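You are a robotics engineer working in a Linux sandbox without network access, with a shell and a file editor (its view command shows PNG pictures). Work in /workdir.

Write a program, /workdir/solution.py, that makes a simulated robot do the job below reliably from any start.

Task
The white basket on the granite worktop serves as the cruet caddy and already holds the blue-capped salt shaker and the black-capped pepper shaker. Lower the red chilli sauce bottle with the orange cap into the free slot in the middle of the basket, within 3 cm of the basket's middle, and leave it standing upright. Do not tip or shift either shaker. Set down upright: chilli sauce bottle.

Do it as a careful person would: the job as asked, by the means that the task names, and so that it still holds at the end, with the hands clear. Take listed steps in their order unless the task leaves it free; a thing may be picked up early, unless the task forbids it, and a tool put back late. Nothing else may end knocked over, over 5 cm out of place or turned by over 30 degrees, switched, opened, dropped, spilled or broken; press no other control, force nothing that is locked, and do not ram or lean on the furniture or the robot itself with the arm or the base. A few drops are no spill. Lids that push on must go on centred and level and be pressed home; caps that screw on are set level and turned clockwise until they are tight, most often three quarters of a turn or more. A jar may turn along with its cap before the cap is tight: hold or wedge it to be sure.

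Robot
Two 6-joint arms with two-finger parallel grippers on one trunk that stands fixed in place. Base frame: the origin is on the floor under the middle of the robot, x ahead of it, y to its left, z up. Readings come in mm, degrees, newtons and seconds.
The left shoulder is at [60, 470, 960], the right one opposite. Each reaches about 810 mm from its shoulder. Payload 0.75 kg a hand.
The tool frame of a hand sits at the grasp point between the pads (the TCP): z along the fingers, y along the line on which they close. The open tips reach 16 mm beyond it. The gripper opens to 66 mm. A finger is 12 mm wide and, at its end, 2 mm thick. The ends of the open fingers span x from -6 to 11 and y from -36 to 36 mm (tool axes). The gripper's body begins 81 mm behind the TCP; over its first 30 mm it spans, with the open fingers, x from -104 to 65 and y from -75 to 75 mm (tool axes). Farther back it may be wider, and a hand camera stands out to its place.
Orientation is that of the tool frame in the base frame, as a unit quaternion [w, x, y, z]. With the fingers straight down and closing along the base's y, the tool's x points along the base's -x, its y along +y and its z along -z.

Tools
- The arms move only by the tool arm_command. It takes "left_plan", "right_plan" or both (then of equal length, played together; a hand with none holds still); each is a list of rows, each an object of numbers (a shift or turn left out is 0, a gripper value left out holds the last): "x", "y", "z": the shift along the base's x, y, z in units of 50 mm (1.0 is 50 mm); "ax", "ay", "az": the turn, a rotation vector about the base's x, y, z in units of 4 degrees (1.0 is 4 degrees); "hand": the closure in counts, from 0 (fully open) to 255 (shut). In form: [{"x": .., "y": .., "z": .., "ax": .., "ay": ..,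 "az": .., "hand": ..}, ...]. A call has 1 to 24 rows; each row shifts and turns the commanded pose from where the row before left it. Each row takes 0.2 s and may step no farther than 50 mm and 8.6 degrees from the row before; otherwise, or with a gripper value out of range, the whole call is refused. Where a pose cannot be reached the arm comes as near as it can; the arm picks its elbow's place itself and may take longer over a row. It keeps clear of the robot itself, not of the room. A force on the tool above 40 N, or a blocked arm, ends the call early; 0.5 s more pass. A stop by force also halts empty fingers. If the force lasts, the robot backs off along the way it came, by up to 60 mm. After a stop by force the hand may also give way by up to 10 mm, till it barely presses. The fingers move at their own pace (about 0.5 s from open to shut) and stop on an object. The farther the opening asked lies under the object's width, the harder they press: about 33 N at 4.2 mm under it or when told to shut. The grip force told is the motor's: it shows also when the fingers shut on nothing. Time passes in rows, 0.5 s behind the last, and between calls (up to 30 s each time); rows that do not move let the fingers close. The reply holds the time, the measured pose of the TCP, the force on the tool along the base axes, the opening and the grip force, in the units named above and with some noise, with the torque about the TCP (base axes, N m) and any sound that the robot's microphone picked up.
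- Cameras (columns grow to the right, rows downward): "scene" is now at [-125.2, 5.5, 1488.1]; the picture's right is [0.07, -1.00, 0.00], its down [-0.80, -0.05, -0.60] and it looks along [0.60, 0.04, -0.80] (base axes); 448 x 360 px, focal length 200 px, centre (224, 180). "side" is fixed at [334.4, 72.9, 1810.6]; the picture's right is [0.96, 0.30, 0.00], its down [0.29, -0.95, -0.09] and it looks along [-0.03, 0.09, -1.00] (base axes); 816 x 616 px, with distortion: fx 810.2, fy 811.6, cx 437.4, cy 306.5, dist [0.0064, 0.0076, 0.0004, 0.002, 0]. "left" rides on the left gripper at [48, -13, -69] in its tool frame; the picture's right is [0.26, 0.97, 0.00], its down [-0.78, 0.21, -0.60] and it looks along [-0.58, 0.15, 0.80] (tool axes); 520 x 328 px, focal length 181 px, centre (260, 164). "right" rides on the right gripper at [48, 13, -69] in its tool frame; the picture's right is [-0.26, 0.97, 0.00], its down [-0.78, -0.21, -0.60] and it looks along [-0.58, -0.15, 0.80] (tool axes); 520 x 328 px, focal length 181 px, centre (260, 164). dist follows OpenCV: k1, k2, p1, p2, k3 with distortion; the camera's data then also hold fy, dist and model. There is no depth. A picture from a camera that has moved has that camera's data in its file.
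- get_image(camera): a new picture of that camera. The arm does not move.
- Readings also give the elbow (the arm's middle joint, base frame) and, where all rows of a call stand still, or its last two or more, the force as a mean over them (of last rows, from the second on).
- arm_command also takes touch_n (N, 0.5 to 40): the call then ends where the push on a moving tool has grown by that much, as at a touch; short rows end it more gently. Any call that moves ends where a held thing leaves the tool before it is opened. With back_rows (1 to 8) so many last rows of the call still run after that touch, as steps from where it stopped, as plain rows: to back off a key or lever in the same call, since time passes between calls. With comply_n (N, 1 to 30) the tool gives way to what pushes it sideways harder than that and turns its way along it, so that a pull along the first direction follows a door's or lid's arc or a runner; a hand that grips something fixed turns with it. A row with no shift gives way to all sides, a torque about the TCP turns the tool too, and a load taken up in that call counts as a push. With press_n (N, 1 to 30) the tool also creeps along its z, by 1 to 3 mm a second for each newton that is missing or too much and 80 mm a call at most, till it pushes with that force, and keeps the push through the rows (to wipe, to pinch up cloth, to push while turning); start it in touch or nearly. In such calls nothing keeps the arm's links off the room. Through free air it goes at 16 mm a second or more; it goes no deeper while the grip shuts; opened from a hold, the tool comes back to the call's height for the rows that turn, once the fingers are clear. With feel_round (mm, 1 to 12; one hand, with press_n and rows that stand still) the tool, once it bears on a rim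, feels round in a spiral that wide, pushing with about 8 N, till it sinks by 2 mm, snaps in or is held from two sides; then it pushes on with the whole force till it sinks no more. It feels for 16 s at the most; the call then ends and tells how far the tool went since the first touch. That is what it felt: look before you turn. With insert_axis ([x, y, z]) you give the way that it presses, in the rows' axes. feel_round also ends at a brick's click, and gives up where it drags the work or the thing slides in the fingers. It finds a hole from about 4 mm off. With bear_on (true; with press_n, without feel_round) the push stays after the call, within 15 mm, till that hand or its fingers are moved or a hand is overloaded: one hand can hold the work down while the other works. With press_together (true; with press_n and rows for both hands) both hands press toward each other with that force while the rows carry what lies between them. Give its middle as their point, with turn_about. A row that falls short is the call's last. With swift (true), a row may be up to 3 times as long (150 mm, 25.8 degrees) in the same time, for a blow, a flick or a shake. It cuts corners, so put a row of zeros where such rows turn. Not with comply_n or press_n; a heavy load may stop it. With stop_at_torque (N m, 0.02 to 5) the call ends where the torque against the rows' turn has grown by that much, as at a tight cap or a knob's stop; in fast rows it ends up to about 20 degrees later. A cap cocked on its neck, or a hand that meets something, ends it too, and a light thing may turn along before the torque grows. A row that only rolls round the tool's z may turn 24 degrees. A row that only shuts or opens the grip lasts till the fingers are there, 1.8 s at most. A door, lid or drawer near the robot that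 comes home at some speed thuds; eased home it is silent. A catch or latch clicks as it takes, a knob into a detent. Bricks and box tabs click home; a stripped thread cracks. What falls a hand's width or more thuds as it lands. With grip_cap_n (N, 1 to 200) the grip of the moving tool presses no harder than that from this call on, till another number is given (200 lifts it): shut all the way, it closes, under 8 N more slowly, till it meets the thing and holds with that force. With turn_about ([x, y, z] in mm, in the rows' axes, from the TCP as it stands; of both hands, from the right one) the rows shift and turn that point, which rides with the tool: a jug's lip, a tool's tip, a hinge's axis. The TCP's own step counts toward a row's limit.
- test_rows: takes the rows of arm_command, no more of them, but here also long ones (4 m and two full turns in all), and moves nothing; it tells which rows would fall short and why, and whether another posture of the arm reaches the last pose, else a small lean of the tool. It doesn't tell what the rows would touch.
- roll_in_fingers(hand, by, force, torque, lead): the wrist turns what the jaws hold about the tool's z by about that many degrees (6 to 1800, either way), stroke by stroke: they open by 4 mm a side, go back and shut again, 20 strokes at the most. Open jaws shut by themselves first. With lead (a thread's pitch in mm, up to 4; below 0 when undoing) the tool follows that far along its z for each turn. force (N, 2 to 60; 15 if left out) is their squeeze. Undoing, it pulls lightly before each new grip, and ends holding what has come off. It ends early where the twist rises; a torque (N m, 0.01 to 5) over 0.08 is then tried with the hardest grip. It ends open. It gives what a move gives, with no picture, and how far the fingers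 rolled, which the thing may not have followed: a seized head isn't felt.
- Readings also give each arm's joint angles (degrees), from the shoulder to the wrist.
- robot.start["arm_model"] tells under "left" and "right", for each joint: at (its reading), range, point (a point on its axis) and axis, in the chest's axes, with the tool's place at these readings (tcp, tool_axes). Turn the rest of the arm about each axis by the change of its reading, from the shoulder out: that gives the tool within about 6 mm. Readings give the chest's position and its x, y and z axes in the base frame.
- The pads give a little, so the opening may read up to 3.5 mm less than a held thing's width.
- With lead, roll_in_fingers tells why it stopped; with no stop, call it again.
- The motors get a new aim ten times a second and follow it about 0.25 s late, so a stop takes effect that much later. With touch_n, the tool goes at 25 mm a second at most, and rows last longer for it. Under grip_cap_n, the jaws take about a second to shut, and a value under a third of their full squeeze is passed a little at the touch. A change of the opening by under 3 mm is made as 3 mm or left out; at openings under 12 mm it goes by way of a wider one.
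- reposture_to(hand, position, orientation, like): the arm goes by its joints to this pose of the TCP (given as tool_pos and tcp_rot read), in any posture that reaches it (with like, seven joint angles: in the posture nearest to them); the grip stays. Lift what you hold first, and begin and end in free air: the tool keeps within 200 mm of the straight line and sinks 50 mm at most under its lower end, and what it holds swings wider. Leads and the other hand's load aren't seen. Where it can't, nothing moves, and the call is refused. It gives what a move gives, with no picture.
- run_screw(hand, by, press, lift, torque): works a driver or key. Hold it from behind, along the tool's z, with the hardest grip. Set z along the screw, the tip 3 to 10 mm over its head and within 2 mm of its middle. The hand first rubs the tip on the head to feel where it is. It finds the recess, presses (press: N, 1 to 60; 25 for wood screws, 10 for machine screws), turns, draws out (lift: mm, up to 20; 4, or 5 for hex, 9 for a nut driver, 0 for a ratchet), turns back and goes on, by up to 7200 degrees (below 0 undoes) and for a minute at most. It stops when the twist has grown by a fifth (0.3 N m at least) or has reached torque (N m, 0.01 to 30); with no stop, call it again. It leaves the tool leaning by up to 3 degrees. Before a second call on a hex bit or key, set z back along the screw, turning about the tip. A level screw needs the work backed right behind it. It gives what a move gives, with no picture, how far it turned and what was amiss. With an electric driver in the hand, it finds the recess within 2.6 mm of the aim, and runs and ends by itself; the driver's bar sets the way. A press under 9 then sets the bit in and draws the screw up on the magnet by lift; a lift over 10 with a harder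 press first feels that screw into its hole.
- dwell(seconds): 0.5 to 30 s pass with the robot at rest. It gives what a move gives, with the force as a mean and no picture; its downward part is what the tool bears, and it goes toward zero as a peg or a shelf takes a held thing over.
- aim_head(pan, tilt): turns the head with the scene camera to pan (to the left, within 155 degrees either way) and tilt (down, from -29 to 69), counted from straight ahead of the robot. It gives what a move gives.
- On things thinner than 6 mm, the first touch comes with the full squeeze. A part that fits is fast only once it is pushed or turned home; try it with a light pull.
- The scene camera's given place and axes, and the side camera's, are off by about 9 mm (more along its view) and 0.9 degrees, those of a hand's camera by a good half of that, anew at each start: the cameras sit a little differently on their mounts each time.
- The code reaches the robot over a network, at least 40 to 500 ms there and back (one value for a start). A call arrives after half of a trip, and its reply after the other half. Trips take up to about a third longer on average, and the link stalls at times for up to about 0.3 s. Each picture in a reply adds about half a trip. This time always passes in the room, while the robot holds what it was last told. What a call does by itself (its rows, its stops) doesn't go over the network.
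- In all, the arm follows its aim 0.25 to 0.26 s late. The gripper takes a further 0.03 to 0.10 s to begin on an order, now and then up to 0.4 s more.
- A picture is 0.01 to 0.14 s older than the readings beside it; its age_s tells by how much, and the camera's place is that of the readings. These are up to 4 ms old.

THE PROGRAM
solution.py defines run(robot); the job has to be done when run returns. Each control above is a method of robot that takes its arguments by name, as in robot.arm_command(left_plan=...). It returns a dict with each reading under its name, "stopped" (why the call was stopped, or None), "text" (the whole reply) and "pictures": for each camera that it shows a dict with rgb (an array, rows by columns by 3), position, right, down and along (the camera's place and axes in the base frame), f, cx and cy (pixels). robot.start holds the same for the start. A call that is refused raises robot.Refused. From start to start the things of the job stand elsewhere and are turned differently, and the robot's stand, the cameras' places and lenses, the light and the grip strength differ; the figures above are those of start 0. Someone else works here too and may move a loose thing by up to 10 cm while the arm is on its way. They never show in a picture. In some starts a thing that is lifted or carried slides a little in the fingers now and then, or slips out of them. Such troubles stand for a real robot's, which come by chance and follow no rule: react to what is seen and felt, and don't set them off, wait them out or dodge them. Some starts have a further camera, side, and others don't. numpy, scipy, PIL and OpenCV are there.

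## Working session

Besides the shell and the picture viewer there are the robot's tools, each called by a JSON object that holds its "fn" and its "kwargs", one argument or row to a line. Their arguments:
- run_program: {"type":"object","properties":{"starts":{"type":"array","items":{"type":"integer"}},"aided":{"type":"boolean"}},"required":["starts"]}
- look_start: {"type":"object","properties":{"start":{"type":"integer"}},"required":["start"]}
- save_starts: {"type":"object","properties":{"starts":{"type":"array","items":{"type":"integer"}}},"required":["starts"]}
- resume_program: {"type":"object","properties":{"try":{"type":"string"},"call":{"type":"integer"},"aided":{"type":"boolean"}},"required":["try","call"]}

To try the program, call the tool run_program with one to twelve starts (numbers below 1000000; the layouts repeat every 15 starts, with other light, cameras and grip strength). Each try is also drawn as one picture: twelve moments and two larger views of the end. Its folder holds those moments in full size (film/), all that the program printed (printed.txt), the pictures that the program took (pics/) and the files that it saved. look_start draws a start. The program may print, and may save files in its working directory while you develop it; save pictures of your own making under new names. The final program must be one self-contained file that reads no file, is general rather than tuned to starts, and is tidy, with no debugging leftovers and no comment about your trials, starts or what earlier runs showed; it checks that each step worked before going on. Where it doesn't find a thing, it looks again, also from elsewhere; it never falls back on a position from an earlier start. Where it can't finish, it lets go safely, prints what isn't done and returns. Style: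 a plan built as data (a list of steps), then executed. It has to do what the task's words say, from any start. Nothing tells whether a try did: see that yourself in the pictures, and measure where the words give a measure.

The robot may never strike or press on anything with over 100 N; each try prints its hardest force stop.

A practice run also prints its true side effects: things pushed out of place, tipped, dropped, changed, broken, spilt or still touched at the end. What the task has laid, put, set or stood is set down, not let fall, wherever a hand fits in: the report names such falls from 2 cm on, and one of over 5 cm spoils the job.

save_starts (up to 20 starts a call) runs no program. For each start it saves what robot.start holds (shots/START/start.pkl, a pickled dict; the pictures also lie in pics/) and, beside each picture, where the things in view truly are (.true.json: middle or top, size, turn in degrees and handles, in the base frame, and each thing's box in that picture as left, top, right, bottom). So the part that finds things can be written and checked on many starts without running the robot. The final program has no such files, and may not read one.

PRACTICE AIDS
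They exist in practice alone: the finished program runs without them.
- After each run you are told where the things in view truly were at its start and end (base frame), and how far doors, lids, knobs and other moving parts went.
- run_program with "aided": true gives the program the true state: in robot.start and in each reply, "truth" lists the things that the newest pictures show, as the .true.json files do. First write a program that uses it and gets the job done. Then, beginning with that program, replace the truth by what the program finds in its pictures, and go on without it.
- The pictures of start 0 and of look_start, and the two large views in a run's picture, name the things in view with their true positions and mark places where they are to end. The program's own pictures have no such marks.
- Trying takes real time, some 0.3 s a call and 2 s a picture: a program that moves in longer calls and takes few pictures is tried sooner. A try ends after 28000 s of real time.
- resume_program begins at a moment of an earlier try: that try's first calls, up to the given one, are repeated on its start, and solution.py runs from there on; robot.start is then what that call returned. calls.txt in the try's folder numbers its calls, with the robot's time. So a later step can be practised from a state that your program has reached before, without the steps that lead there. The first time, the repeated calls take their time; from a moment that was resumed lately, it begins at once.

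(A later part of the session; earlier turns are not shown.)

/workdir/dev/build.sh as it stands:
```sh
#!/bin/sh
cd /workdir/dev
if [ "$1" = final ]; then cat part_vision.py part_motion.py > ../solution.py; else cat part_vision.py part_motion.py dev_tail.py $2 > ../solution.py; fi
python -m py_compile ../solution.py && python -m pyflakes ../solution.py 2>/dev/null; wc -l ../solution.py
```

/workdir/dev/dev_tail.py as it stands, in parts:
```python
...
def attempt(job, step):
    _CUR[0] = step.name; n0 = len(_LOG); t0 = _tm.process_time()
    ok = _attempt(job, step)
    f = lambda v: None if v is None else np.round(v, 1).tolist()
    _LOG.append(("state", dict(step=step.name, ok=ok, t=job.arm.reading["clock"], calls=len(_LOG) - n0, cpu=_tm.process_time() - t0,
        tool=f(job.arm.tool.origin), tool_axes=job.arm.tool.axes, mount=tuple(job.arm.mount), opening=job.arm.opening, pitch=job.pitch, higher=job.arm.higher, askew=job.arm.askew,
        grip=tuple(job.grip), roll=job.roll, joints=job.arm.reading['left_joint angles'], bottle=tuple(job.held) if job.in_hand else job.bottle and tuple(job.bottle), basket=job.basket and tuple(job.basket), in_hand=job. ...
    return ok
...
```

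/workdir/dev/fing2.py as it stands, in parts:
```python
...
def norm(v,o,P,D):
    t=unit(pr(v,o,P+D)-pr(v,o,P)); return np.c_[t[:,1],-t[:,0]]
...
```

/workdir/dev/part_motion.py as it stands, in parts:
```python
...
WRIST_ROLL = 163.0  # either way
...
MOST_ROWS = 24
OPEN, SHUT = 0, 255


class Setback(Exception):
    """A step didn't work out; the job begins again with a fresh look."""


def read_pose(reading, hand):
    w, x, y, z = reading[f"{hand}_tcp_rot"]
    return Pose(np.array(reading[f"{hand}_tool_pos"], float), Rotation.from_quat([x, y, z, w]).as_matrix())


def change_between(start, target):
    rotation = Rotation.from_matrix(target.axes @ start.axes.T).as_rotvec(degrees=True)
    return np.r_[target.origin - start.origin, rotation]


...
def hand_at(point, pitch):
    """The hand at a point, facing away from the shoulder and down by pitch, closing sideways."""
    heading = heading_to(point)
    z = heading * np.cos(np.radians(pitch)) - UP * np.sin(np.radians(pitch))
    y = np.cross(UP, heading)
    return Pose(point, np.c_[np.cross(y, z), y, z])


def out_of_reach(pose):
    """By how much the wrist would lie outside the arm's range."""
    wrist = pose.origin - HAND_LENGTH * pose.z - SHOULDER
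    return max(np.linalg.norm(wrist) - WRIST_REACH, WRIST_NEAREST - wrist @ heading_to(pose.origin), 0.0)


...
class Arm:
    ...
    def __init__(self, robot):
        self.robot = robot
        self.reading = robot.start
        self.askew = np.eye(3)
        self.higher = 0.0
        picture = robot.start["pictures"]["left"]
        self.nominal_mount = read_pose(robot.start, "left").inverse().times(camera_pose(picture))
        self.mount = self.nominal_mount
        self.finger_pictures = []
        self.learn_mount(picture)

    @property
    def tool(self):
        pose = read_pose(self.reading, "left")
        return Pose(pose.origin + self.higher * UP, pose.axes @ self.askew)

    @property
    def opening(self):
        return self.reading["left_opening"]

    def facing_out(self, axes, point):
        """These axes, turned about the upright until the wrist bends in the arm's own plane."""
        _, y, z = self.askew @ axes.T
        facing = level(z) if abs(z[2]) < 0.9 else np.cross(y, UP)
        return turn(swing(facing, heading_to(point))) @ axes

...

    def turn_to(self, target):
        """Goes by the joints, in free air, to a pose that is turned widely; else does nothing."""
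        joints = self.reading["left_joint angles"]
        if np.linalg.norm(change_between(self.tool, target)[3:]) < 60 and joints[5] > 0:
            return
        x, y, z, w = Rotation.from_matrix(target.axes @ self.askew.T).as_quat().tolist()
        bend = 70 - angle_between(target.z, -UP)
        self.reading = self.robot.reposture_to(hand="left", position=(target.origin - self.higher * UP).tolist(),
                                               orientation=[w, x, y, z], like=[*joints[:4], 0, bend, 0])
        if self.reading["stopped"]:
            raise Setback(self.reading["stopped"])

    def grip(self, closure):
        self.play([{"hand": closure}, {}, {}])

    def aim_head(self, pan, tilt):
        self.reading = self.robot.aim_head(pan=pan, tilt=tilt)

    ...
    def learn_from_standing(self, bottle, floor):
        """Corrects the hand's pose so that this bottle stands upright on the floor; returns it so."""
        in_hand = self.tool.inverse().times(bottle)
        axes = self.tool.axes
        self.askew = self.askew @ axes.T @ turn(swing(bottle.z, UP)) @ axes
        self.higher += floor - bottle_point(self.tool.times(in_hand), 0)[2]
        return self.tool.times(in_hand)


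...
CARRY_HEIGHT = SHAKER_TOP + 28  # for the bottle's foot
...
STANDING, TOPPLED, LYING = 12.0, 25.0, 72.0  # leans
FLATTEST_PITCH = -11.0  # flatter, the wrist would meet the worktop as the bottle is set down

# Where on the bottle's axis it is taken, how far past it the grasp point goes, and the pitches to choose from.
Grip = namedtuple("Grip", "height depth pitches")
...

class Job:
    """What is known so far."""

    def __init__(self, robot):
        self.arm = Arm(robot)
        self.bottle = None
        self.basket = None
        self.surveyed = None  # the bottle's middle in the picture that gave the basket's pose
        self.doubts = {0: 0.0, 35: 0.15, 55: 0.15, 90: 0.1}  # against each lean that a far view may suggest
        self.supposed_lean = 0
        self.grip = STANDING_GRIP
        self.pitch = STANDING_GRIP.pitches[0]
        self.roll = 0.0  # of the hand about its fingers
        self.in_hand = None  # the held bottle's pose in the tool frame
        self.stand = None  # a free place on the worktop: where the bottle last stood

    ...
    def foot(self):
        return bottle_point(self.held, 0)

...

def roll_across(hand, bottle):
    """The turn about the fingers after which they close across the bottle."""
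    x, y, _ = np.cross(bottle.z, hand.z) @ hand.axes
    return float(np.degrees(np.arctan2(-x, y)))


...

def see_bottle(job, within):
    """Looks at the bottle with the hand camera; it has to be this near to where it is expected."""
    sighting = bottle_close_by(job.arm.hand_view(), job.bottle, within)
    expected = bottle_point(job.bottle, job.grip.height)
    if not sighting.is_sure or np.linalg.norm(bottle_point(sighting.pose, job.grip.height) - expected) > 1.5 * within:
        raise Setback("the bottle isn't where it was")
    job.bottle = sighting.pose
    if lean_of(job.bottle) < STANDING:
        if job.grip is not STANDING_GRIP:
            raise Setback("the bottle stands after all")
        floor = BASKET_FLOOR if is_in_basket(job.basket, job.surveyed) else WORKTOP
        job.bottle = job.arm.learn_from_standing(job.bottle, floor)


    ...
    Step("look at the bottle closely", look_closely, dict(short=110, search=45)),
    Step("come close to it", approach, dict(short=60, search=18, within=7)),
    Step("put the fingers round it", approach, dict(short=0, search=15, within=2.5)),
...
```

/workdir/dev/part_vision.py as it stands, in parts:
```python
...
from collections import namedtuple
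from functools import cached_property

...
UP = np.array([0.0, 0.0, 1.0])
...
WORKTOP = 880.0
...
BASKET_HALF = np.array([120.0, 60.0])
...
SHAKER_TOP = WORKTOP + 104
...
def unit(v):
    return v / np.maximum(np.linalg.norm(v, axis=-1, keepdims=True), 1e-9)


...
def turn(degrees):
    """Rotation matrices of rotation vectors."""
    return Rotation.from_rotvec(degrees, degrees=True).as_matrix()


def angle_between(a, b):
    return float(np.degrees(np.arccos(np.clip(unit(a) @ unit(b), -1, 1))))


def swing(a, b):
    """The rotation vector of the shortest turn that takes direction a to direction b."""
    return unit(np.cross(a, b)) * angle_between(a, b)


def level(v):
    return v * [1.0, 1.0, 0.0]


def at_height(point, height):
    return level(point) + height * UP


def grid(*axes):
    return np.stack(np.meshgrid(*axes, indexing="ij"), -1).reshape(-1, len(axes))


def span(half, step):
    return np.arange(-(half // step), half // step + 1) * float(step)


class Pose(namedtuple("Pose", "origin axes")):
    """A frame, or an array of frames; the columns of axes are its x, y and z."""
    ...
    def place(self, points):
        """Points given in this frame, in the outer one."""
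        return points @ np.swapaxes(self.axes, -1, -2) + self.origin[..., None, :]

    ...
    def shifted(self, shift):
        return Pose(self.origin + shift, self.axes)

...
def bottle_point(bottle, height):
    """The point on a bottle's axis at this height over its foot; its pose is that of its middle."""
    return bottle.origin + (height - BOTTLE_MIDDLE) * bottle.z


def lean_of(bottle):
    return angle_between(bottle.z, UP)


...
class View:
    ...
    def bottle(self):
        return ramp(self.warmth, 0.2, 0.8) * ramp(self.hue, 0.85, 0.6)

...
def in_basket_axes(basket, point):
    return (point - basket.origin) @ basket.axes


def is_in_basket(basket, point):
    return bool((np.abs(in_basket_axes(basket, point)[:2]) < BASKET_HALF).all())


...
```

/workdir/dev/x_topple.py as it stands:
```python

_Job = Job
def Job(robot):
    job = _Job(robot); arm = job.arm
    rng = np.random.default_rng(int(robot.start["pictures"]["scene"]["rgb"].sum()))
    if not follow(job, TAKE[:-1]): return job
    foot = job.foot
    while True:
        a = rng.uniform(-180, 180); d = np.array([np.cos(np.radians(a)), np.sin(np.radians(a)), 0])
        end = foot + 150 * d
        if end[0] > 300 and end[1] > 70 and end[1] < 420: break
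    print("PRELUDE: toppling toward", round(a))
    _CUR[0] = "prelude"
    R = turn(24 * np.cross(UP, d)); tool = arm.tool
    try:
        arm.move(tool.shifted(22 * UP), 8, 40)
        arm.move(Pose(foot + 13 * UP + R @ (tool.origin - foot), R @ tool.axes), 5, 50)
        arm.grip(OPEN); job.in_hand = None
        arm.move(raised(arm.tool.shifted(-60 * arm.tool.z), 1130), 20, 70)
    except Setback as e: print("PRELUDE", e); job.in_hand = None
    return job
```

View /workdir/dev/m.png

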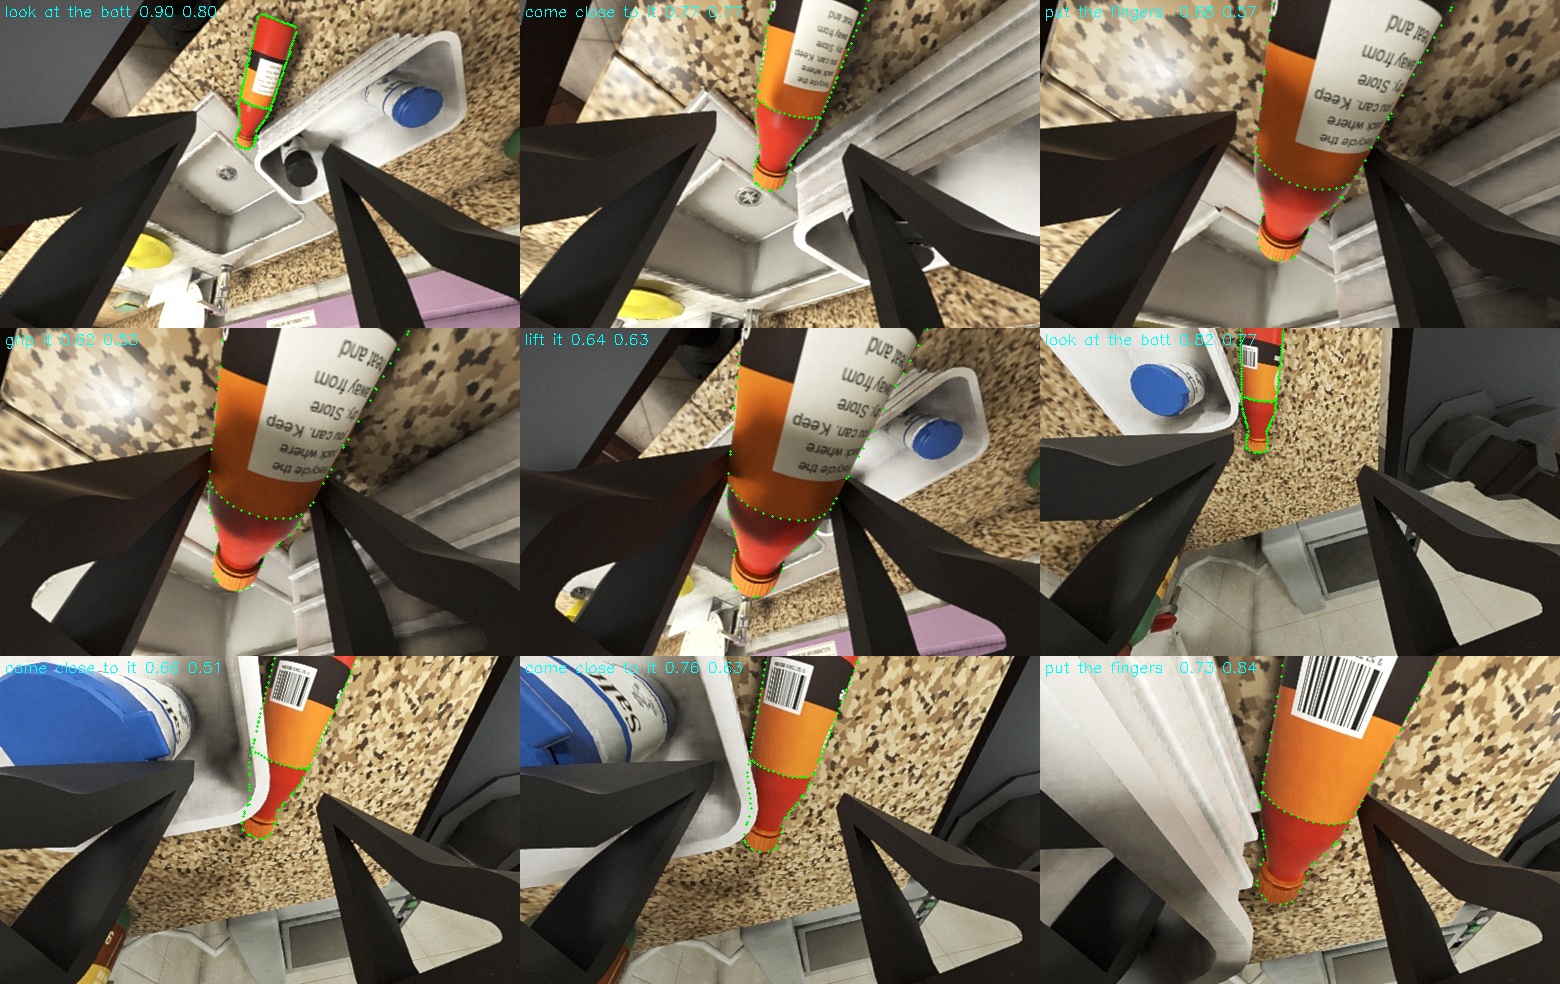

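```bash
cd /workdir/dev; python - <<'E'
s=open('part_motion.py').read()
def sub(a,b,new):
    global s
    i=s.index(a); j=s.index(b,i); s=s[:i]+new+s[j:]
def rep(a,b):
    global s
    assert s.count(a)==1,(a,s.count(a)); s=s.replace(a,b)
rep('''OPEN, SHUT = 0, 255
''','''OPEN, SHUT = 0, 255

# Points on the outside of the open hand in tool axes: its fingers, its camera and its body.
HAND_POINTS = np.vstack([*np.linspace(grid([-6, 11], [-36, 36], [16]), grid([-36, 28], [-75, 75], [-81]), 9),
                         grid([30, 65], [-35, 10], [-55]), grid([-104, -50, 10, 65], [-75, 0, 75], [-81])])
''')
rep('''def out_of_reach(pose):''','''def pitch_of(direction, axis=UP):
    """How far a direction points down from the plane across an axis."""
    return angle_between(direction, axis) - 90


def out_of_reach(pose):''')
rep("        self.askew = np.eye(3)\n","        self.askew = np.eye(3)  # in axes that turn with the shoulder\n")
sub('    @property\n    def tool(self):','    @property\n    def opening','''    def askew_at(self, point):
        axes = hand_at(point, 0).axes
        return axes @ self.askew @ axes.T

    @property
    def tool(self):
        pose = read_pose(self.reading, "left")
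        return Pose(pose.origin + self.higher * UP, self.askew_at(pose.origin) @ pose.axes)

''')
rep("        _, y, z = self.askew @ axes.T\n","        _, y, z = axes.T @ self.askew_at(point)\n")
sub('    def turn_to(self','    def grip(self','''    def turn_to(self, target):
        """Makes a wide turn in free air by the joints, which keeps the wrist from flipping over."""
        start = self.tool
        if np.linalg.norm(change_between(start, target)[3:]) < 60 and self.reading["left_joint angles"][5] > 0:
            return
        halfway = hand_at((start.origin + target.origin) / 2, (pitch_of(start.z) + pitch_of(target.z)) / 2)
        for pose in (halfway, target):
            axes = self.facing_out(pose.axes, pose.origin) if pitch_of(pose.z) < 60 else pose.axes
            x, y, z, w = Rotation.from_matrix(self.askew_at(pose.origin).T @ axes).as_quat().tolist()
            with suppress(self.robot.Refused):
                self.reading = self.robot.reposture_to(
                    hand="left", position=(pose.origin - self.higher * UP).tolist(), orientation=[w, x, y, z],
                    like=[*self.reading["left_joint angles"][:4], 0, pitch_of(pose.z) - 10, 0])
                if self.reading["stopped"]:
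                    raise Setback(self.reading["stopped"])

''')
rep('''        axes = self.tool.axes
        self.askew = self.askew @ axes.T @ turn(swing(bottle.z, UP)) @ axes
''','''        self.askew = turn(swing(bottle.z, UP) @ hand_at(self.tool.origin, 0).axes) @ self.askew
''')
sub('# Where on the bottle','class Job','''PITCHES = (40, 45, 35, 50, 30, 25, 20, 15)  # for a standing bottle, the best first

# At what height on its axis the bottle is taken, and how far past the axis the grasp point goes.
Grip = namedtuple("Grip", "height depth")
STANDING_GRIP, LEANING_GRIP, LYING_GRIP = Grip(158.0, 7.0), Grip(161.0, 3.0), Grip(95.0, -7.0)


''')
rep('''as the bottle is set down

PITCHES''','''as the bottle is set down
PITCHES''')
rep('''        self.pitch = STANDING_GRIP.pitches[0]
        self.roll = 0.0  # of the hand about its fingers
''','''        self.axes = None  # of the hand for the grip, before it rolls about its fingers
        self.roll = 0.0
''')
sub('def roll_across','def see_bottle','''def roll_across(axes, bottle):
    """The turn about the fingers after which they close across the bottle."""
    x, y, _ = np.cross(bottle.z, axes[:, 2]) @ axes
    return float(np.degrees(np.arctan2(-x, y)))


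def intrusion(hand, basket):
    """How far the open hand would reach into the room of the basket and the shakers, with a margin."""
    room = np.r_[BASKET_HALF + 12, SHAKER_TOP - WORKTOP + 6]
    return max((room - np.abs(in_basket_axes(basket, hand.place(HAND_POINTS)))).min(1).max(), 0.0)


def ways_to_take(job, point):
    """The hand's axes to choose from: from the side for a standing bottle, else from above."""
    if job.grip is STANDING_GRIP:
        return [hand_at(point, pitch).axes for pitch in PITCHES]
    along = unit(level(job.bottle.z))
    tilts = grid(span(22, 11), span(30, 10)) @ np.array([along, np.cross(UP, along)])
    return [turn(tilt) @ hand_at(point, 90).axes for tilt in sorted(tilts, key=np.linalg.norm)]


def choose_grip(job):
    """Chooses the grip that keeps the hand off the basket and the whole way in reach."""
    lean = lean_of(job.bottle)
    job.grip = STANDING_GRIP if lean < TOPPLED else LEANING_GRIP if lean < LYING else LYING_GRIP
    if job.stand is None or lean < STANDING and not is_in_basket(job.basket, job.surveyed):
        job.stand = at_height(job.surveyed, WORKTOP)
    goals = [job.stand, job.basket.origin] if job.grip is STANDING_GRIP else [job.stand]
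    point = bottle_point(job.bottle, job.grip.height)

    def strain(axes):
        hand = Pose(point + job.grip.depth * axes[:, 2], axes @ turn([0, 0, roll_across(axes, job.bottle)]))
        pitch = pitch_of(hand.z, job.bottle.z)
        carried = [hand_at(at_height(goal, CARRY_HEIGHT + job.grip.height), pitch) for goal in goals]
        too_far = max(map(out_of_reach, [hand, hand.shifted(-60 * hand.z), *carried]))
        return pitch < FLATTEST_PITCH, too_far + 2 * intrusion(hand, job.basket)

    job.axes = min(ways_to_take(job, point), key=strain)
    job.roll = roll_across(job.axes, job.bottle)


def grip_pose(job, short):
    """The hand's pose for the grip, or so far short of it."""
    point = bottle_point(job.bottle, job.grip.height)
    roll = job.roll + (roll_across(job.axes, job.bottle) - job.roll + 180) % 360 - 180
    axes = job.axes @ turn([0, 0, np.clip(roll, -WRIST_ROLL, WRIST_ROLL)])
    if job.grip is STANDING_GRIP:
        axes = job.arm.facing_out(axes, point)
    return Pose(point + (job.grip.depth - short) * axes[:, 2], axes)


''')
rep("dict(short=60, search=18, within=7)","dict(short=60, search=24, within=7)")
open('part_motion.py','w').write(s)
s=open('part_vision.py').read()
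rep("from functools import","from contextlib import suppress\nfrom functools import")
open('part_vision.py','w').write(s)
s=open('dev_tail.py').read()
rep("pitch=job.pitch,","pitch=None if job.axes is None else np.round(job.axes[:,2],2).tolist(),")
open('dev_tail.py','w').write(s)
s=open('x_topple.py').read()
rep("R = turn(24 *","R = turn(27 *")
rep("if end[0] > 300 and","if end[0] > foot[0] + 40 and")
open('x_topple.py','w').write(s)
E
./build.sh dev x_topple.py
```

```text
1121 ../solution.py
```

{"fn": "run_program", "kwargs": {
  "starts": [2,3,4,5,6,7]
}}

```text
start 2: the program ran to its end; ended at 196 s after 104 calls; force stops 0; side effects: none; picture: runs/009_start2/film.png
truly, at the start (base frame, mm): chilli sauce bottle middle [292.0, 188.0, 964.0], turned -12.0 degrees; white basket top [462.0, 195.0, 884.0], turned -90.0 degrees; salt shaker middle [462.0, 270.0, 932.0], turned -90.0 degrees; pepper shaker middle [462.0, 120.0, 932.0], turned -90.0 degrees; yellow plate middle [480.0, -420.0, 895.0], turned -90.0 degrees; lemon reamer middle [480.0, -615.0, 915.0], turned -90.0 degrees; salt flip cap middle [460.0, 270.0, 982.0], turned to -0.0 degrees (shut 0.0, open 125.0); lid middle [292.0, 188.0, 1043.0], turned -12.0 degrees; steel scourer middle [375.0, -685.0, 896.0], turned -90.0 degrees; white basket middle [462.0, 195.0, 925.0], turned -90.0 degrees; pepper flip cap middle [460.0, 120.0, 982.0], turned to -0.0 degrees (shut 0.0, open 125.0); yellow cup middle [420.0, -795.0, 905.0], turned -90.0 degrees; plate stand middle [720.0, -520.0, 948.0], turned -90.0 degrees; patterned plate middle [754.0, -520.0, 1003.0], turned -90.0 degrees; tap spout middle [668.0, -239.0, 968.0], turned to 0.0 degrees (shut -25.0, open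 20.0); tap lever middle [740.0, -330.0, 997.0], turned to -0.0 degrees (shut 0.0, open 28.0)
truly, at the end (base frame, mm): chilli sauce bottle middle [470.0, 195.0, 968.0], turned -83.0 degrees; white basket top [475.0, 197.0, 884.0], turned -87.0 degrees; salt shaker middle [469.0, 272.0, 932.0], turned -87.0 degrees; pepper shaker middle [475.0, 121.0, 932.0], turned -88.0 degrees; yellow plate middle [480.0, -420.0, 895.0], turned -90.0 degrees; lemon reamer middle [480.0, -615.0, 915.0], turned -90.0 degrees; steel scourer middle [375.0, -685.0, 896.0], turned -90.0 degrees; salt flip cap middle [467.0, 272.0, 982.0], turned to -0.0 degrees (shut 0.0, open 125.0); lid middle [470.0, 195.0, 1047.0], turned -83.0 degrees; yellow cup middle [420.0, -795.0, 905.0], turned -90.0 degrees; plate stand middle [720.0, -520.0, 948.0], turned -90.0 degrees; patterned plate middle [754.0, -520.0, 1003.0], turned -90.0 degrees; tap spout middle [668.0, -239.0, 968.0], turned to 0.0 degrees (shut -25.0, open 20.0); tap lever middle [740.0, -330.0, 997.0], turned to -0.0 degrees (shut 0.0, open 28.0); white basket middle [475.0, 197.0, 925.0], turned -87.0 degrees; pepper flip cap middle [473.0, 121.0, 982.0], turned to -0.0 degrees (shut 0.0, open 125.0)
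truly, parts that move: salt flip cap turns from 0 (shut) to 125 (open) degrees: -0 at the start, -0 to -0 on the way, -0 at the end; pepper flip cap turns from 0 (shut) to 125 (open) degrees: -0 at the start, -0 to -0 on the way, -0 at the end; tap spout turns from -25 (shut) to 20 (open) degrees: 0 at the start, 0 to 0 on the way, 0 at the end; tap lever turns from 0 (shut) to 28 (open) degrees: -0 at the start, -0 to -0 on the way, -0 at the end
PRELUDE: toppling toward -26
Couldn't lift it: stopped in row 10 (left hand): the held thing left the tool; the commanded pose is now the measured one.
The bottle stands upright between the shakers, 5 mm from the basket's middle.

start 3: the program ran to its end; ended at 126 s after 93 calls; force stops 0; side effects: none; picture: runs/009_start3/film.png
truly, at the start (base frame, mm): chilli sauce bottle middle [324.0, 211.0, 964.0], turned 78.0 degrees; white basket top [526.0, 145.0, 884.0], turned -90.0 degrees; salt shaker middle [526.0, 220.0, 932.0], turned -90.0 degrees; pepper shaker middle [526.0, 70.0, 932.0], turned -90.0 degrees; lid middle [324.0, 211.0, 1043.0], turned 78.0 degrees; yellow plate middle [480.0, -470.0, 895.0], turned -90.0 degrees; salt flip cap middle [524.0, 220.0, 982.0], turned to -0.0 degrees (shut 0.0, open 125.0); lemon reamer middle [480.0, -665.0, 915.0], turned -90.0 degrees; steel scourer middle [375.0, -735.0, 896.0], turned -90.0 degrees; white basket middle [526.0, 145.0, 925.0], turned -90.0 degrees; pepper flip cap middle [524.0, 70.0, 982.0], turned to -0.0 degrees (shut 0.0, open 125.0); tap spout middle [668.0, -289.0, 968.0], turned to 0.0 degrees (shut -25.0, open 20.0); tap lever middle [740.0, -380.0, 997.0], turned to -0.0 degrees (shut 0.0, open 28.0); plate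 stand middle [720.0, -570.0, 948.0], turned -90.0 degrees; patterned plate middle [754.0, -570.0, 1003.0], turned -90.0 degrees; yellow cup middle [420.0, -845.0, 905.0], turned -90.0 degrees
truly, at the end (base frame, mm): chilli sauce bottle middle [529.0, 148.0, 968.0], turned 10.0 degrees; white basket top [526.0, 145.0, 884.0], turned -90.0 degrees; salt shaker middle [526.0, 220.0, 932.0], turned -90.0 degrees; pepper shaker middle [526.0, 70.0, 932.0], turned -90.0 degrees; yellow plate middle [480.0, -470.0, 895.0], turned -90.0 degrees; lemon reamer middle [480.0, -665.0, 915.0], turned -90.0 degrees; steel scourer middle [375.0, -735.0, 896.0], turned -90.0 degrees; tap spout middle [668.0, -289.0, 968.0], turned to 0.0 degrees (shut -25.0, open 20.0); salt flip cap middle [524.0, 220.0, 982.0], turned to -0.0 degrees (shut 0.0, open 125.0); tap lever middle [740.0, -380.0, 997.0], turned to -0.0 degrees (shut 0.0, open 28.0); plate stand middle [720.0, -570.0, 948.0], turned -90.0 degrees; lid middle [529.0, 148.0, 1047.0], turned 10.0 degrees; patterned plate middle [754.0, -570.0, 1003.0], turned -90.0 degrees; yellow cup middle [420.0, -845.0, 905.0], turned -90.0 degrees; white basket middle [526.0, 145.0, 925.0], turned -90.0 degrees; pepper flip cap middle [524.0, 70.0, 982.0], turned to -0.0 degrees (shut 0.0, open 125.0)
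truly, parts that move: salt flip cap turns from 0 (shut) to 125 (open) degrees: -0 at the start, -0 to -0 on the way, -0 at the end; pepper flip cap turns from 0 (shut) to 125 (open) degrees: -0 at the start, -0 to -0 on the way, -0 at the end; tap spout turns from -25 (shut) to 20 (open) degrees: 0 at the start, 0 to 0 on the way, 0 at the end; tap lever turns from 0 (shut) to 28 (open) degrees: -0 at the start, -0 to -0 on the way, -0 at the end
PRELUDE: toppling toward 33
The bottle stands upright between the shakers, 2 mm from the basket's middle.

start 4: the program ran to its end; ended at 90 s after 70 calls; force stops 0; side effects: none; picture: runs/009_start4/film.png
truly, at the start (base frame, mm): chilli sauce bottle middle [393.0, 163.0, 964.0], turned -71.0 degrees; white basket top [541.0, 195.0, 884.0], turned -90.0 degrees; salt shaker middle [541.0, 270.0, 932.0], turned -90.0 degrees; pepper shaker middle [541.0, 120.0, 932.0], turned -90.0 degrees; lid middle [393.0, 163.0, 1043.0], turned -71.0 degrees; yellow plate middle [480.0, -420.0, 895.0], turned -90.0 degrees; lemon reamer middle [480.0, -615.0, 915.0], turned -90.0 degrees; steel scourer middle [375.0, -685.0, 896.0], turned -90.0 degrees; salt flip cap middle [539.0, 270.0, 982.0], turned to -0.0 degrees (shut 0.0, open 125.0); pepper flip cap middle [539.0, 120.0, 982.0], turned to -0.0 degrees (shut 0.0, open 125.0); white basket middle [541.0, 195.0, 925.0], turned -90.0 degrees; yellow cup middle [420.0, -795.0, 905.0], turned -90.0 degrees; plate stand middle [720.0, -520.0, 948.0], turned -90.0 degrees; patterned plate middle [754.0, -520.0, 1003.0], turned -90.0 degrees; tap spout middle [668.0, -239.0, 968.0], turned to 0.0 degrees (shut -25.0, open 20.0); tap lever middle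 [740.0, -330.0, 997.0], turned to -0.0 degrees (shut 0.0, open 28.0)
truly, at the end (base frame, mm): chilli sauce bottle middle [540.0, 195.0, 968.0], turned -51.0 degrees; white basket top [543.0, 195.0, 884.0], turned -89.0 degrees; salt shaker middle [542.0, 270.0, 932.0], turned -89.0 degrees; pepper shaker middle [544.0, 120.0, 932.0], turned -89.0 degrees; yellow plate middle [480.0, -420.0, 895.0], turned -90.0 degrees; lemon reamer middle [480.0, -615.0, 915.0], turned -90.0 degrees; steel scourer middle [375.0, -685.0, 896.0], turned -90.0 degrees; salt flip cap middle [540.0, 270.0, 982.0], turned to -0.0 degrees (shut 0.0, open 125.0); lid middle [540.0, 195.0, 1047.0], turned -51.0 degrees; yellow cup middle [420.0, -795.0, 905.0], turned -90.0 degrees; plate stand middle [720.0, -520.0, 948.0], turned -90.0 degrees; patterned plate middle [754.0, -520.0, 1003.0], turned -90.0 degrees; tap spout middle [668.0, -239.0, 968.0], turned to 0.0 degrees (shut -25.0, open 20.0); tap lever middle [740.0, -330.0, 997.0], turned to -0.0 degrees (shut 0.0, open 28.0); white basket middle [543.0, 195.0, 925.0], turned -89.0 degrees; pepper flip cap middle [541.0, 120.0, 982.0], turned to -0.0 degrees (shut 0.0, open 125.0)
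truly, parts that move: salt flip cap turns from 0 (shut) to 125 (open) degrees: -0 at the start, -0 to -0 on the way, -0 at the end; pepper flip cap turns from 0 (shut) to 125 (open) degrees: -0 at the start, -0 to -0 on the way, -0 at the end; tap spout turns from -25 (shut) to 20 (open) degrees: 0 at the start, 0 to 0 on the way, 0 at the end; tap lever turns from 0 (shut) to 28 (open) degrees: -0 at the start, -0 to -0 on the way, -0 at the end
PRELUDE: toppling toward -4
The bottle stands upright between the shakers, 3 mm from the basket's middle.

start 5: the program ran to its end; ended at 137 s after 99 calls; force stops 0; side effects: none; picture: runs/009_start5/film.png
truly, at the start (base frame, mm): chilli sauce bottle middle [333.0, 118.0, 964.0], turned 83.0 degrees; white basket top [478.0, 195.0, 884.0], turned -90.0 degrees; salt shaker middle [478.0, 270.0, 932.0], turned -90.0 degrees; pepper shaker middle [478.0, 120.0, 932.0], turned -90.0 degrees; lid middle [333.0, 118.0, 1043.0], turned 83.0 degrees; salt flip cap middle [476.0, 270.0, 982.0], turned to -0.0 degrees (shut 0.0, open 125.0); pepper flip cap middle [476.0, 120.0, 982.0], turned to -0.0 degrees (shut 0.0, open 125.0); white basket middle [478.0, 195.0, 925.0], turned -90.0 degrees; lid middle [745.0, 495.0, 1102.0], turned -95.0 degrees; oats jar middle [745.0, 495.0, 996.0], turned -95.0 degrees; tap spout middle [668.0, -239.0, 968.0], turned to 0.0 degrees (shut -25.0, open 20.0)
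truly, at the end (base frame, mm): chilli sauce bottle middle [477.0, 196.0, 968.0], turned -48.0 degrees; white basket top [478.0, 195.0, 884.0], turned -90.0 degrees; salt shaker middle [478.0, 270.0, 932.0], turned -90.0 degrees; pepper shaker middle [478.0, 120.0, 932.0], turned -90.0 degrees; yellow plate middle [480.0, -420.0, 895.0], turned -90.0 degrees; salt flip cap middle [476.0, 270.0, 982.0], turned to -0.0 degrees (shut 0.0, open 125.0); lid middle [477.0, 196.0, 1047.0], turned -48.0 degrees; lemon reamer middle [480.0, -615.0, 915.0], turned -90.0 degrees; steel scourer middle [375.0, -685.0, 896.0], turned -90.0 degrees; white basket middle [478.0, 195.0, 925.0], turned -90.0 degrees; pepper flip cap middle [476.0, 120.0, 982.0], turned to -0.0 degrees (shut 0.0, open 125.0); tap spout middle [668.0, -239.0, 968.0], turned to 0.0 degrees (shut -25.0, open 20.0); tap lever middle [740.0, -330.0, 997.0], turned to -0.0 degrees (shut 0.0, open 28.0)
truly, parts that move: salt flip cap turns from 0 (shut) to 125 (open) degrees: -0 at the start, -0 to -0 on the way, -0 at the end; pepper flip cap turns from 0 (shut) to 125 (open) degrees: -0 at the start, -0 to -0 on the way, -0 at the end; tap spout turns from -25 (shut) to 20 (open) degrees: 0 at the start, 0 to 0 on the way, 0 at the end; tap lever turns from 0 (shut) to 28 (open) degrees: -0 at the start, -0 to -0 on the way, -0 at the end
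PRELUDE: toppling toward 69
The bottle stands upright between the shakers, 4 mm from the basket's middle.

start 6: the program ran to its end; ended at 100 s after 63 calls; force stops 0; side effects: none; picture: runs/009_start6/film.png
truly, at the start (base frame, mm): chilli sauce bottle middle [387.0, 119.0, 964.0], turned -141.0 degrees; white basket top [552.0, 195.0, 884.0], turned -90.0 degrees; salt shaker middle [552.0, 270.0, 932.0], turned -90.0 degrees; pepper shaker middle [552.0, 120.0, 932.0], turned -90.0 degrees; yellow plate middle [480.0, -420.0, 895.0], turned -90.0 degrees; salt flip cap middle [550.0, 270.0, 982.0], turned to -0.0 degrees (shut 0.0, open 125.0); lemon reamer middle [480.0, -615.0, 915.0], turned -90.0 degrees; lid middle [387.0, 119.0, 1043.0], turned -141.0 degrees; steel scourer middle [375.0, -685.0, 896.0], turned -90.0 degrees; white basket middle [552.0, 195.0, 925.0], turned -90.0 degrees; pepper flip cap middle [550.0, 120.0, 982.0], turned to -0.0 degrees (shut 0.0, open 125.0); lid middle [745.0, 495.0, 1102.0], turned -95.0 degrees; yellow cup middle [420.0, -795.0, 905.0], turned -90.0 degrees; plate stand middle [720.0, -520.0, 948.0], turned -90.0 degrees; oats jar middle [745.0, 495.0, 996.0], turned -95.0 degrees; patterned plate middle [754.0, -520.0, 1003.0], turned -90.0 degrees
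truly, at the end (base frame, mm): chilli sauce bottle middle [548.0, 194.0, 968.0], turned -130.0 degrees; white basket top [552.0, 195.0, 884.0], turned -90.0 degrees; salt shaker middle [552.0, 270.0, 932.0], turned -90.0 degrees; pepper shaker middle [552.0, 120.0, 932.0], turned -90.0 degrees; yellow plate middle [480.0, -420.0, 895.0], turned -90.0 degrees; lemon reamer middle [480.0, -615.0, 915.0], turned -90.0 degrees; steel scourer middle [375.0, -685.0, 896.0], turned -90.0 degrees; salt flip cap middle [550.0, 270.0, 982.0], turned to -0.0 degrees (shut 0.0, open 125.0); lid middle [548.0, 194.0, 1047.0], turned -130.0 degrees; yellow cup middle [420.0, -795.0, 905.0], turned -90.0 degrees; plate stand middle [720.0, -520.0, 948.0], turned -90.0 degrees; patterned plate middle [754.0, -520.0, 1003.0], turned -90.0 degrees; tap spout middle [668.0, -239.0, 968.0], turned to 0.0 degrees (shut -25.0, open 20.0); tap lever middle [740.0, -330.0, 997.0], turned to -0.0 degrees (shut 0.0, open 28.0); white basket middle [552.0, 195.0, 925.0], turned -90.0 degrees; pepper flip cap middle [550.0, 120.0, 982.0], turned to -0.0 degrees (shut 0.0, open 125.0)
truly, parts that move: salt flip cap turns from 0 (shut) to 125 (open) degrees: -0 at the start, -0 to -0 on the way, -0 at the end; pepper flip cap turns from 0 (shut) to 125 (open) degrees: -0 at the start, -0 to -0 on the way, -0 at the end; tap spout turns from -25 (shut) to 20 (open) degrees: 0 at the start, 0 to 0 on the way, 0 at the end; tap lever turns from 0 (shut) to 28 (open) degrees: -0 at the start, -0 to -0 on the way, -0 at the end
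PRELUDE: toppling toward 50
The bottle stands upright between the shakers, 5 mm from the basket's middle.

start 7: the program ran to its end; ended at 167 s after 122 calls; force stops 0; side effects: none; picture: runs/009_start7/film.png
truly, at the start (base frame, mm): chilli sauce bottle middle [346.0, 204.0, 964.0], turned 168.0 degrees; white basket top [505.0, 145.0, 884.0], turned -90.0 degrees; salt shaker middle [505.0, 220.0, 932.0], turned -90.0 degrees; pepper shaker middle [505.0, 70.0, 932.0], turned -90.0 degrees; lid middle [346.0, 204.0, 1043.0], turned 168.0 degrees; salt flip cap middle [503.0, 220.0, 982.0], turned to -0.0 degrees (shut 0.0, open 125.0); pepper flip cap middle [503.0, 70.0, 982.0], turned to -0.0 degrees (shut 0.0, open 125.0); white basket middle [505.0, 145.0, 925.0], turned -90.0 degrees
truly, at the end (base frame, mm): chilli sauce bottle middle [508.0, 149.0, 968.0], turned 66.0 degrees; white basket top [505.0, 145.0, 884.0], turned -90.0 degrees; salt shaker middle [505.0, 220.0, 932.0], turned -90.0 degrees; pepper shaker middle [505.0, 70.0, 932.0], turned -90.0 degrees; yellow plate middle [480.0, -470.0, 895.0], turned -90.0 degrees; salt flip cap middle [503.0, 220.0, 982.0], turned to -0.0 degrees (shut 0.0, open 125.0); lid middle [508.0, 149.0, 1047.0], turned 66.0 degrees; lemon reamer middle [480.0, -665.0, 915.0], turned -90.0 degrees; tap spout middle [668.0, -289.0, 968.0], turned to 0.0 degrees (shut -25.0, open 20.0); steel scourer middle [375.0, -735.0, 896.0], turned -90.0 degrees; tap lever middle [740.0, -380.0, 997.0], turned to -0.0 degrees (shut 0.0, open 28.0); white basket middle [505.0, 145.0, 925.0], turned -90.0 degrees; pepper flip cap middle [503.0, 70.0, 982.0], turned to -0.0 degrees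 (shut 0.0, open 125.0)
truly, parts that move: salt flip cap turns from 0 (shut) to 125 (open) degrees: -0 at the start, -0 to -0 on the way, -0 at the end; pepper flip cap turns from 0 (shut) to 125 (open) degrees: -0 at the start, -0 to -0 on the way, -0 at the end; tap spout turns from -25 (shut) to 20 (open) degrees: 0 at the start, 0 to 0 on the way, 0 at the end; tap lever turns from 0 (shut) to 28 (open) degrees: -0 at the start, -0 to -0 on the way, -0 at the end
PRELUDE: toppling toward 73
Couldn't lift it: stopped in row 8 (left hand): the held thing left the tool; the commanded pose is now the measured one.
The bottle stands upright between the shakers, 5 mm from the basket's middle.
```

```bash
cd /workdir/dev; python show2.py 009_start2 009_start3 009_start4 009_start5 009_start6 009_start7 | awk '/=====/{print;f=0} /grip [0-9]/{f=($2!="158.0"); if(f)print; next} f&&!/clear the|let go|find the/{print}' | cut -c1-150
```

```text
===== 009_start2
   grip 95.0 pitch [0.26, 0.02, -0.97] roll -7 basket [457, 202]
look at the bo ok  t  47 op 66 foot [281, 183, 921] lean 91 q567 [-9, 97, 17] c1.49
come close to  ok  t  54 op 66 foot [275, 184, 910] lean 89 q567 [-8, 73, 16] c1.42 c1.39
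put the finger ok  t  59 op 66 foot [273, 184, 906] lean 89 q567 [-8, 63, 16] c1.05
grip it        ok  t  62 op 47 foot [274, 183, 905] lean 88 q567 [-8, 63, 16] inh [0, -2, 6] c1.04
      rows 18 [  0.   0. 203.] -> [347, 122, 1011] F [-5, 6, -4] stopped in row 10 (left hand): the held thing left the tool;
lift it        BAD t  67 op  0 foot [275, 182, 1008] lean 90 q567 [-7, 83, 12] inh [0, -2, 6]
withdraw the h ok  t  72 op 66 foot [273, 184, 906] lean 89 q567 [-8, 102, 13]
   grip 95.0 pitch [0.41, 0.0, -0.91] roll 20 basket [465, 204]
look at the bo ok  t  84 op 66 foot [345, 221, 903] lean 89 q567 [-17, 90, -4] c1.44
come close to  ok  t  90 op 66 foot [334, 223, 906] lean 89 q567 [-16, 63, -4] c1.45
put the finger ok  t  93 op 66 foot [336, 222, 903] lean 88 q567 [-17, 53, -3] c1.22
grip it        ok  t  96 op 47 foot [336, 223, 903] lean 88 q567 [-17, 53, -2] inh [-2, 1, 9] c1.25
lift it        ok  t 108 op 46 foot [298, 195, 1022] lean 1 q567 [0, -32, 5] inh [1, 1, 7] c1.18 c1.06
stand the bott ok  t 124 op 46 foot [300, 194, 883] lean 2 q567 [0, -85, 5] inh [1, 1, 7] c1.01 c0.98 c0.95 c0.97
withdraw the h ok  t 130 op 66 foot [300, 194, 883] lean 2 q567 [1, -66, 6]
===== 009_start3
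   grip 95.0 pitch [0.27, -0.26, -0.93] roll -74 basket [504, 145]
look at the bo ok  t  35 op 66 foot [351, 214, 902] lean 89 q567 [2, 81, 70] c1.78
come close to  ok  t  40 op 66 foot [341, 217, 905] lean 91 q567 [3, 47, 69] c1.69
put the finger ok  t  45 op 66 foot [338, 217, 903] lean 91 q567 [2, 35, 68] c1.63 c1.47
grip it        ok  t  46 op 46 foot [336, 219, 903] lean 91 q567 [2, 35, 67] inh [-1, 0, 4] c1.41
lift it        ok  t  56 op 46 foot [319, 202, 1025] lean 3 q567 [1, -27, -6] inh [-1, 0, 5] c1.50 c1.12
stand the bott ok  t  68 op 46 foot [316, 201, 883] lean 1 q567 [0, -82, -5] inh [-2, 0, 5] c1.22 c1.22 c1.21 c1.17
withdraw the h ok  t  72 op 66 foot [316, 201, 883] lean 1 q567 [0, -64, -6]
===== 009_start4
===== 009_start5
   grip 95.0 pitch [0.19, 0.01, -0.98] roll -135 basket [463, 199]
look at the bo ok  t  46 op 66 foot [351, 130, 911] lean 91 q567 [-8, 93, 142] c1.53
come close to  ok  t  50 op 66 foot [344, 125, 908] lean 91 q567 [-9, 66, 144] c1.52
put the finger ok  t  54 op 66 foot [341, 124, 904] lean 90 q567 [-10, 54, 146] c1.35 c1.36
grip it        ok  t  57 op 46 foot [342, 124, 904] lean 91 q567 [-10, 54, 146] inh [1, 0, 6] c1.39
lift it        ok  t  67 op 46 foot [330, 113, 1033] lean 1 q567 [0, -27, 1] inh [1, 0, 7] c1.46 c1.24
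stand the bott ok  t  78 op 46 foot [331, 112, 880] lean 1 q567 [0, -69, 0] inh [0, 0, 7] c1.22 c1.20 c1.24 c1.21
withdraw the h ok  t  83 op 66 foot [331, 112, 880] lean 1 q567 [0, -63, 0]
===== 009_start6
===== 009_start7
   grip 95.0 pitch [0.0, -0.0, -1.0] roll -125 basket [498, 145]
look at the bo ok  t  45 op 66 foot [387, 226, 901] lean 86 q567 [5, 102, 124] c1.63
come close to  ok  t  51 op 66 foot [380, 213, 903] lean 88 q567 [4, 74, 125] c1.49 c1.53
put the finger ok  t  56 op 66 foot [377, 209, 900] lean 87 q567 [5, 63, 125] c1.50 c1.47
grip it        ok  t  58 op 46 foot [378, 209, 900] lean 87 q567 [5, 63, 125] inh [0, -1, 6] c1.39
      rows 19 [  0.   0. 206.] -> [357, 304, 972] F [-2, 1, -2] stopped in row 8 (left hand): the held thing left the tool; 
lift it        BAD t  61 op  0 foot [375, 210, 958] lean 86 q567 [5, 76, 126] inh [0, -1, 6]
withdraw the h ok  t  65 op 66 foot [377, 209, 900] lean 87 q567 [5, 95, 127]
   grip 95.0 pitch [0.0, -0.0, -1.0] roll -126 basket [498, 145]
look at the bo ok  t  77 op 66 foot [384, 228, 903] lean 86 q567 [4, 102, 124] c1.71
come close to  ok  t  84 op 66 foot [378, 216, 901] lean 87 q567 [4, 74, 126] c1.57 c1.52
put the finger ok  t  87 op 66 foot [375, 211, 900] lean 87 q567 [5, 63, 124] c1.49
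grip it        ok  t  89 op 46 foot [376, 212, 900] lean 87 q567 [5, 62, 124] inh [3, -1, 7] c1.48
lift it        ok  t  99 op 46 foot [342, 204, 1022] lean 5 q567 [-1, -14, 6] inh [4, 0, 8] c1.41 c1.16
stand the bott ok  t 113 op 46 foot [346, 203, 879] lean 0 q567 [1, -61, 4] inh [3, 0, 7] c1.16 c1.16 c1.19 c1.24 c1.18
withdraw the h ok  t 117 op 66 foot [346, 203, 879] lean 0 q567 [0, -38, 4]
```

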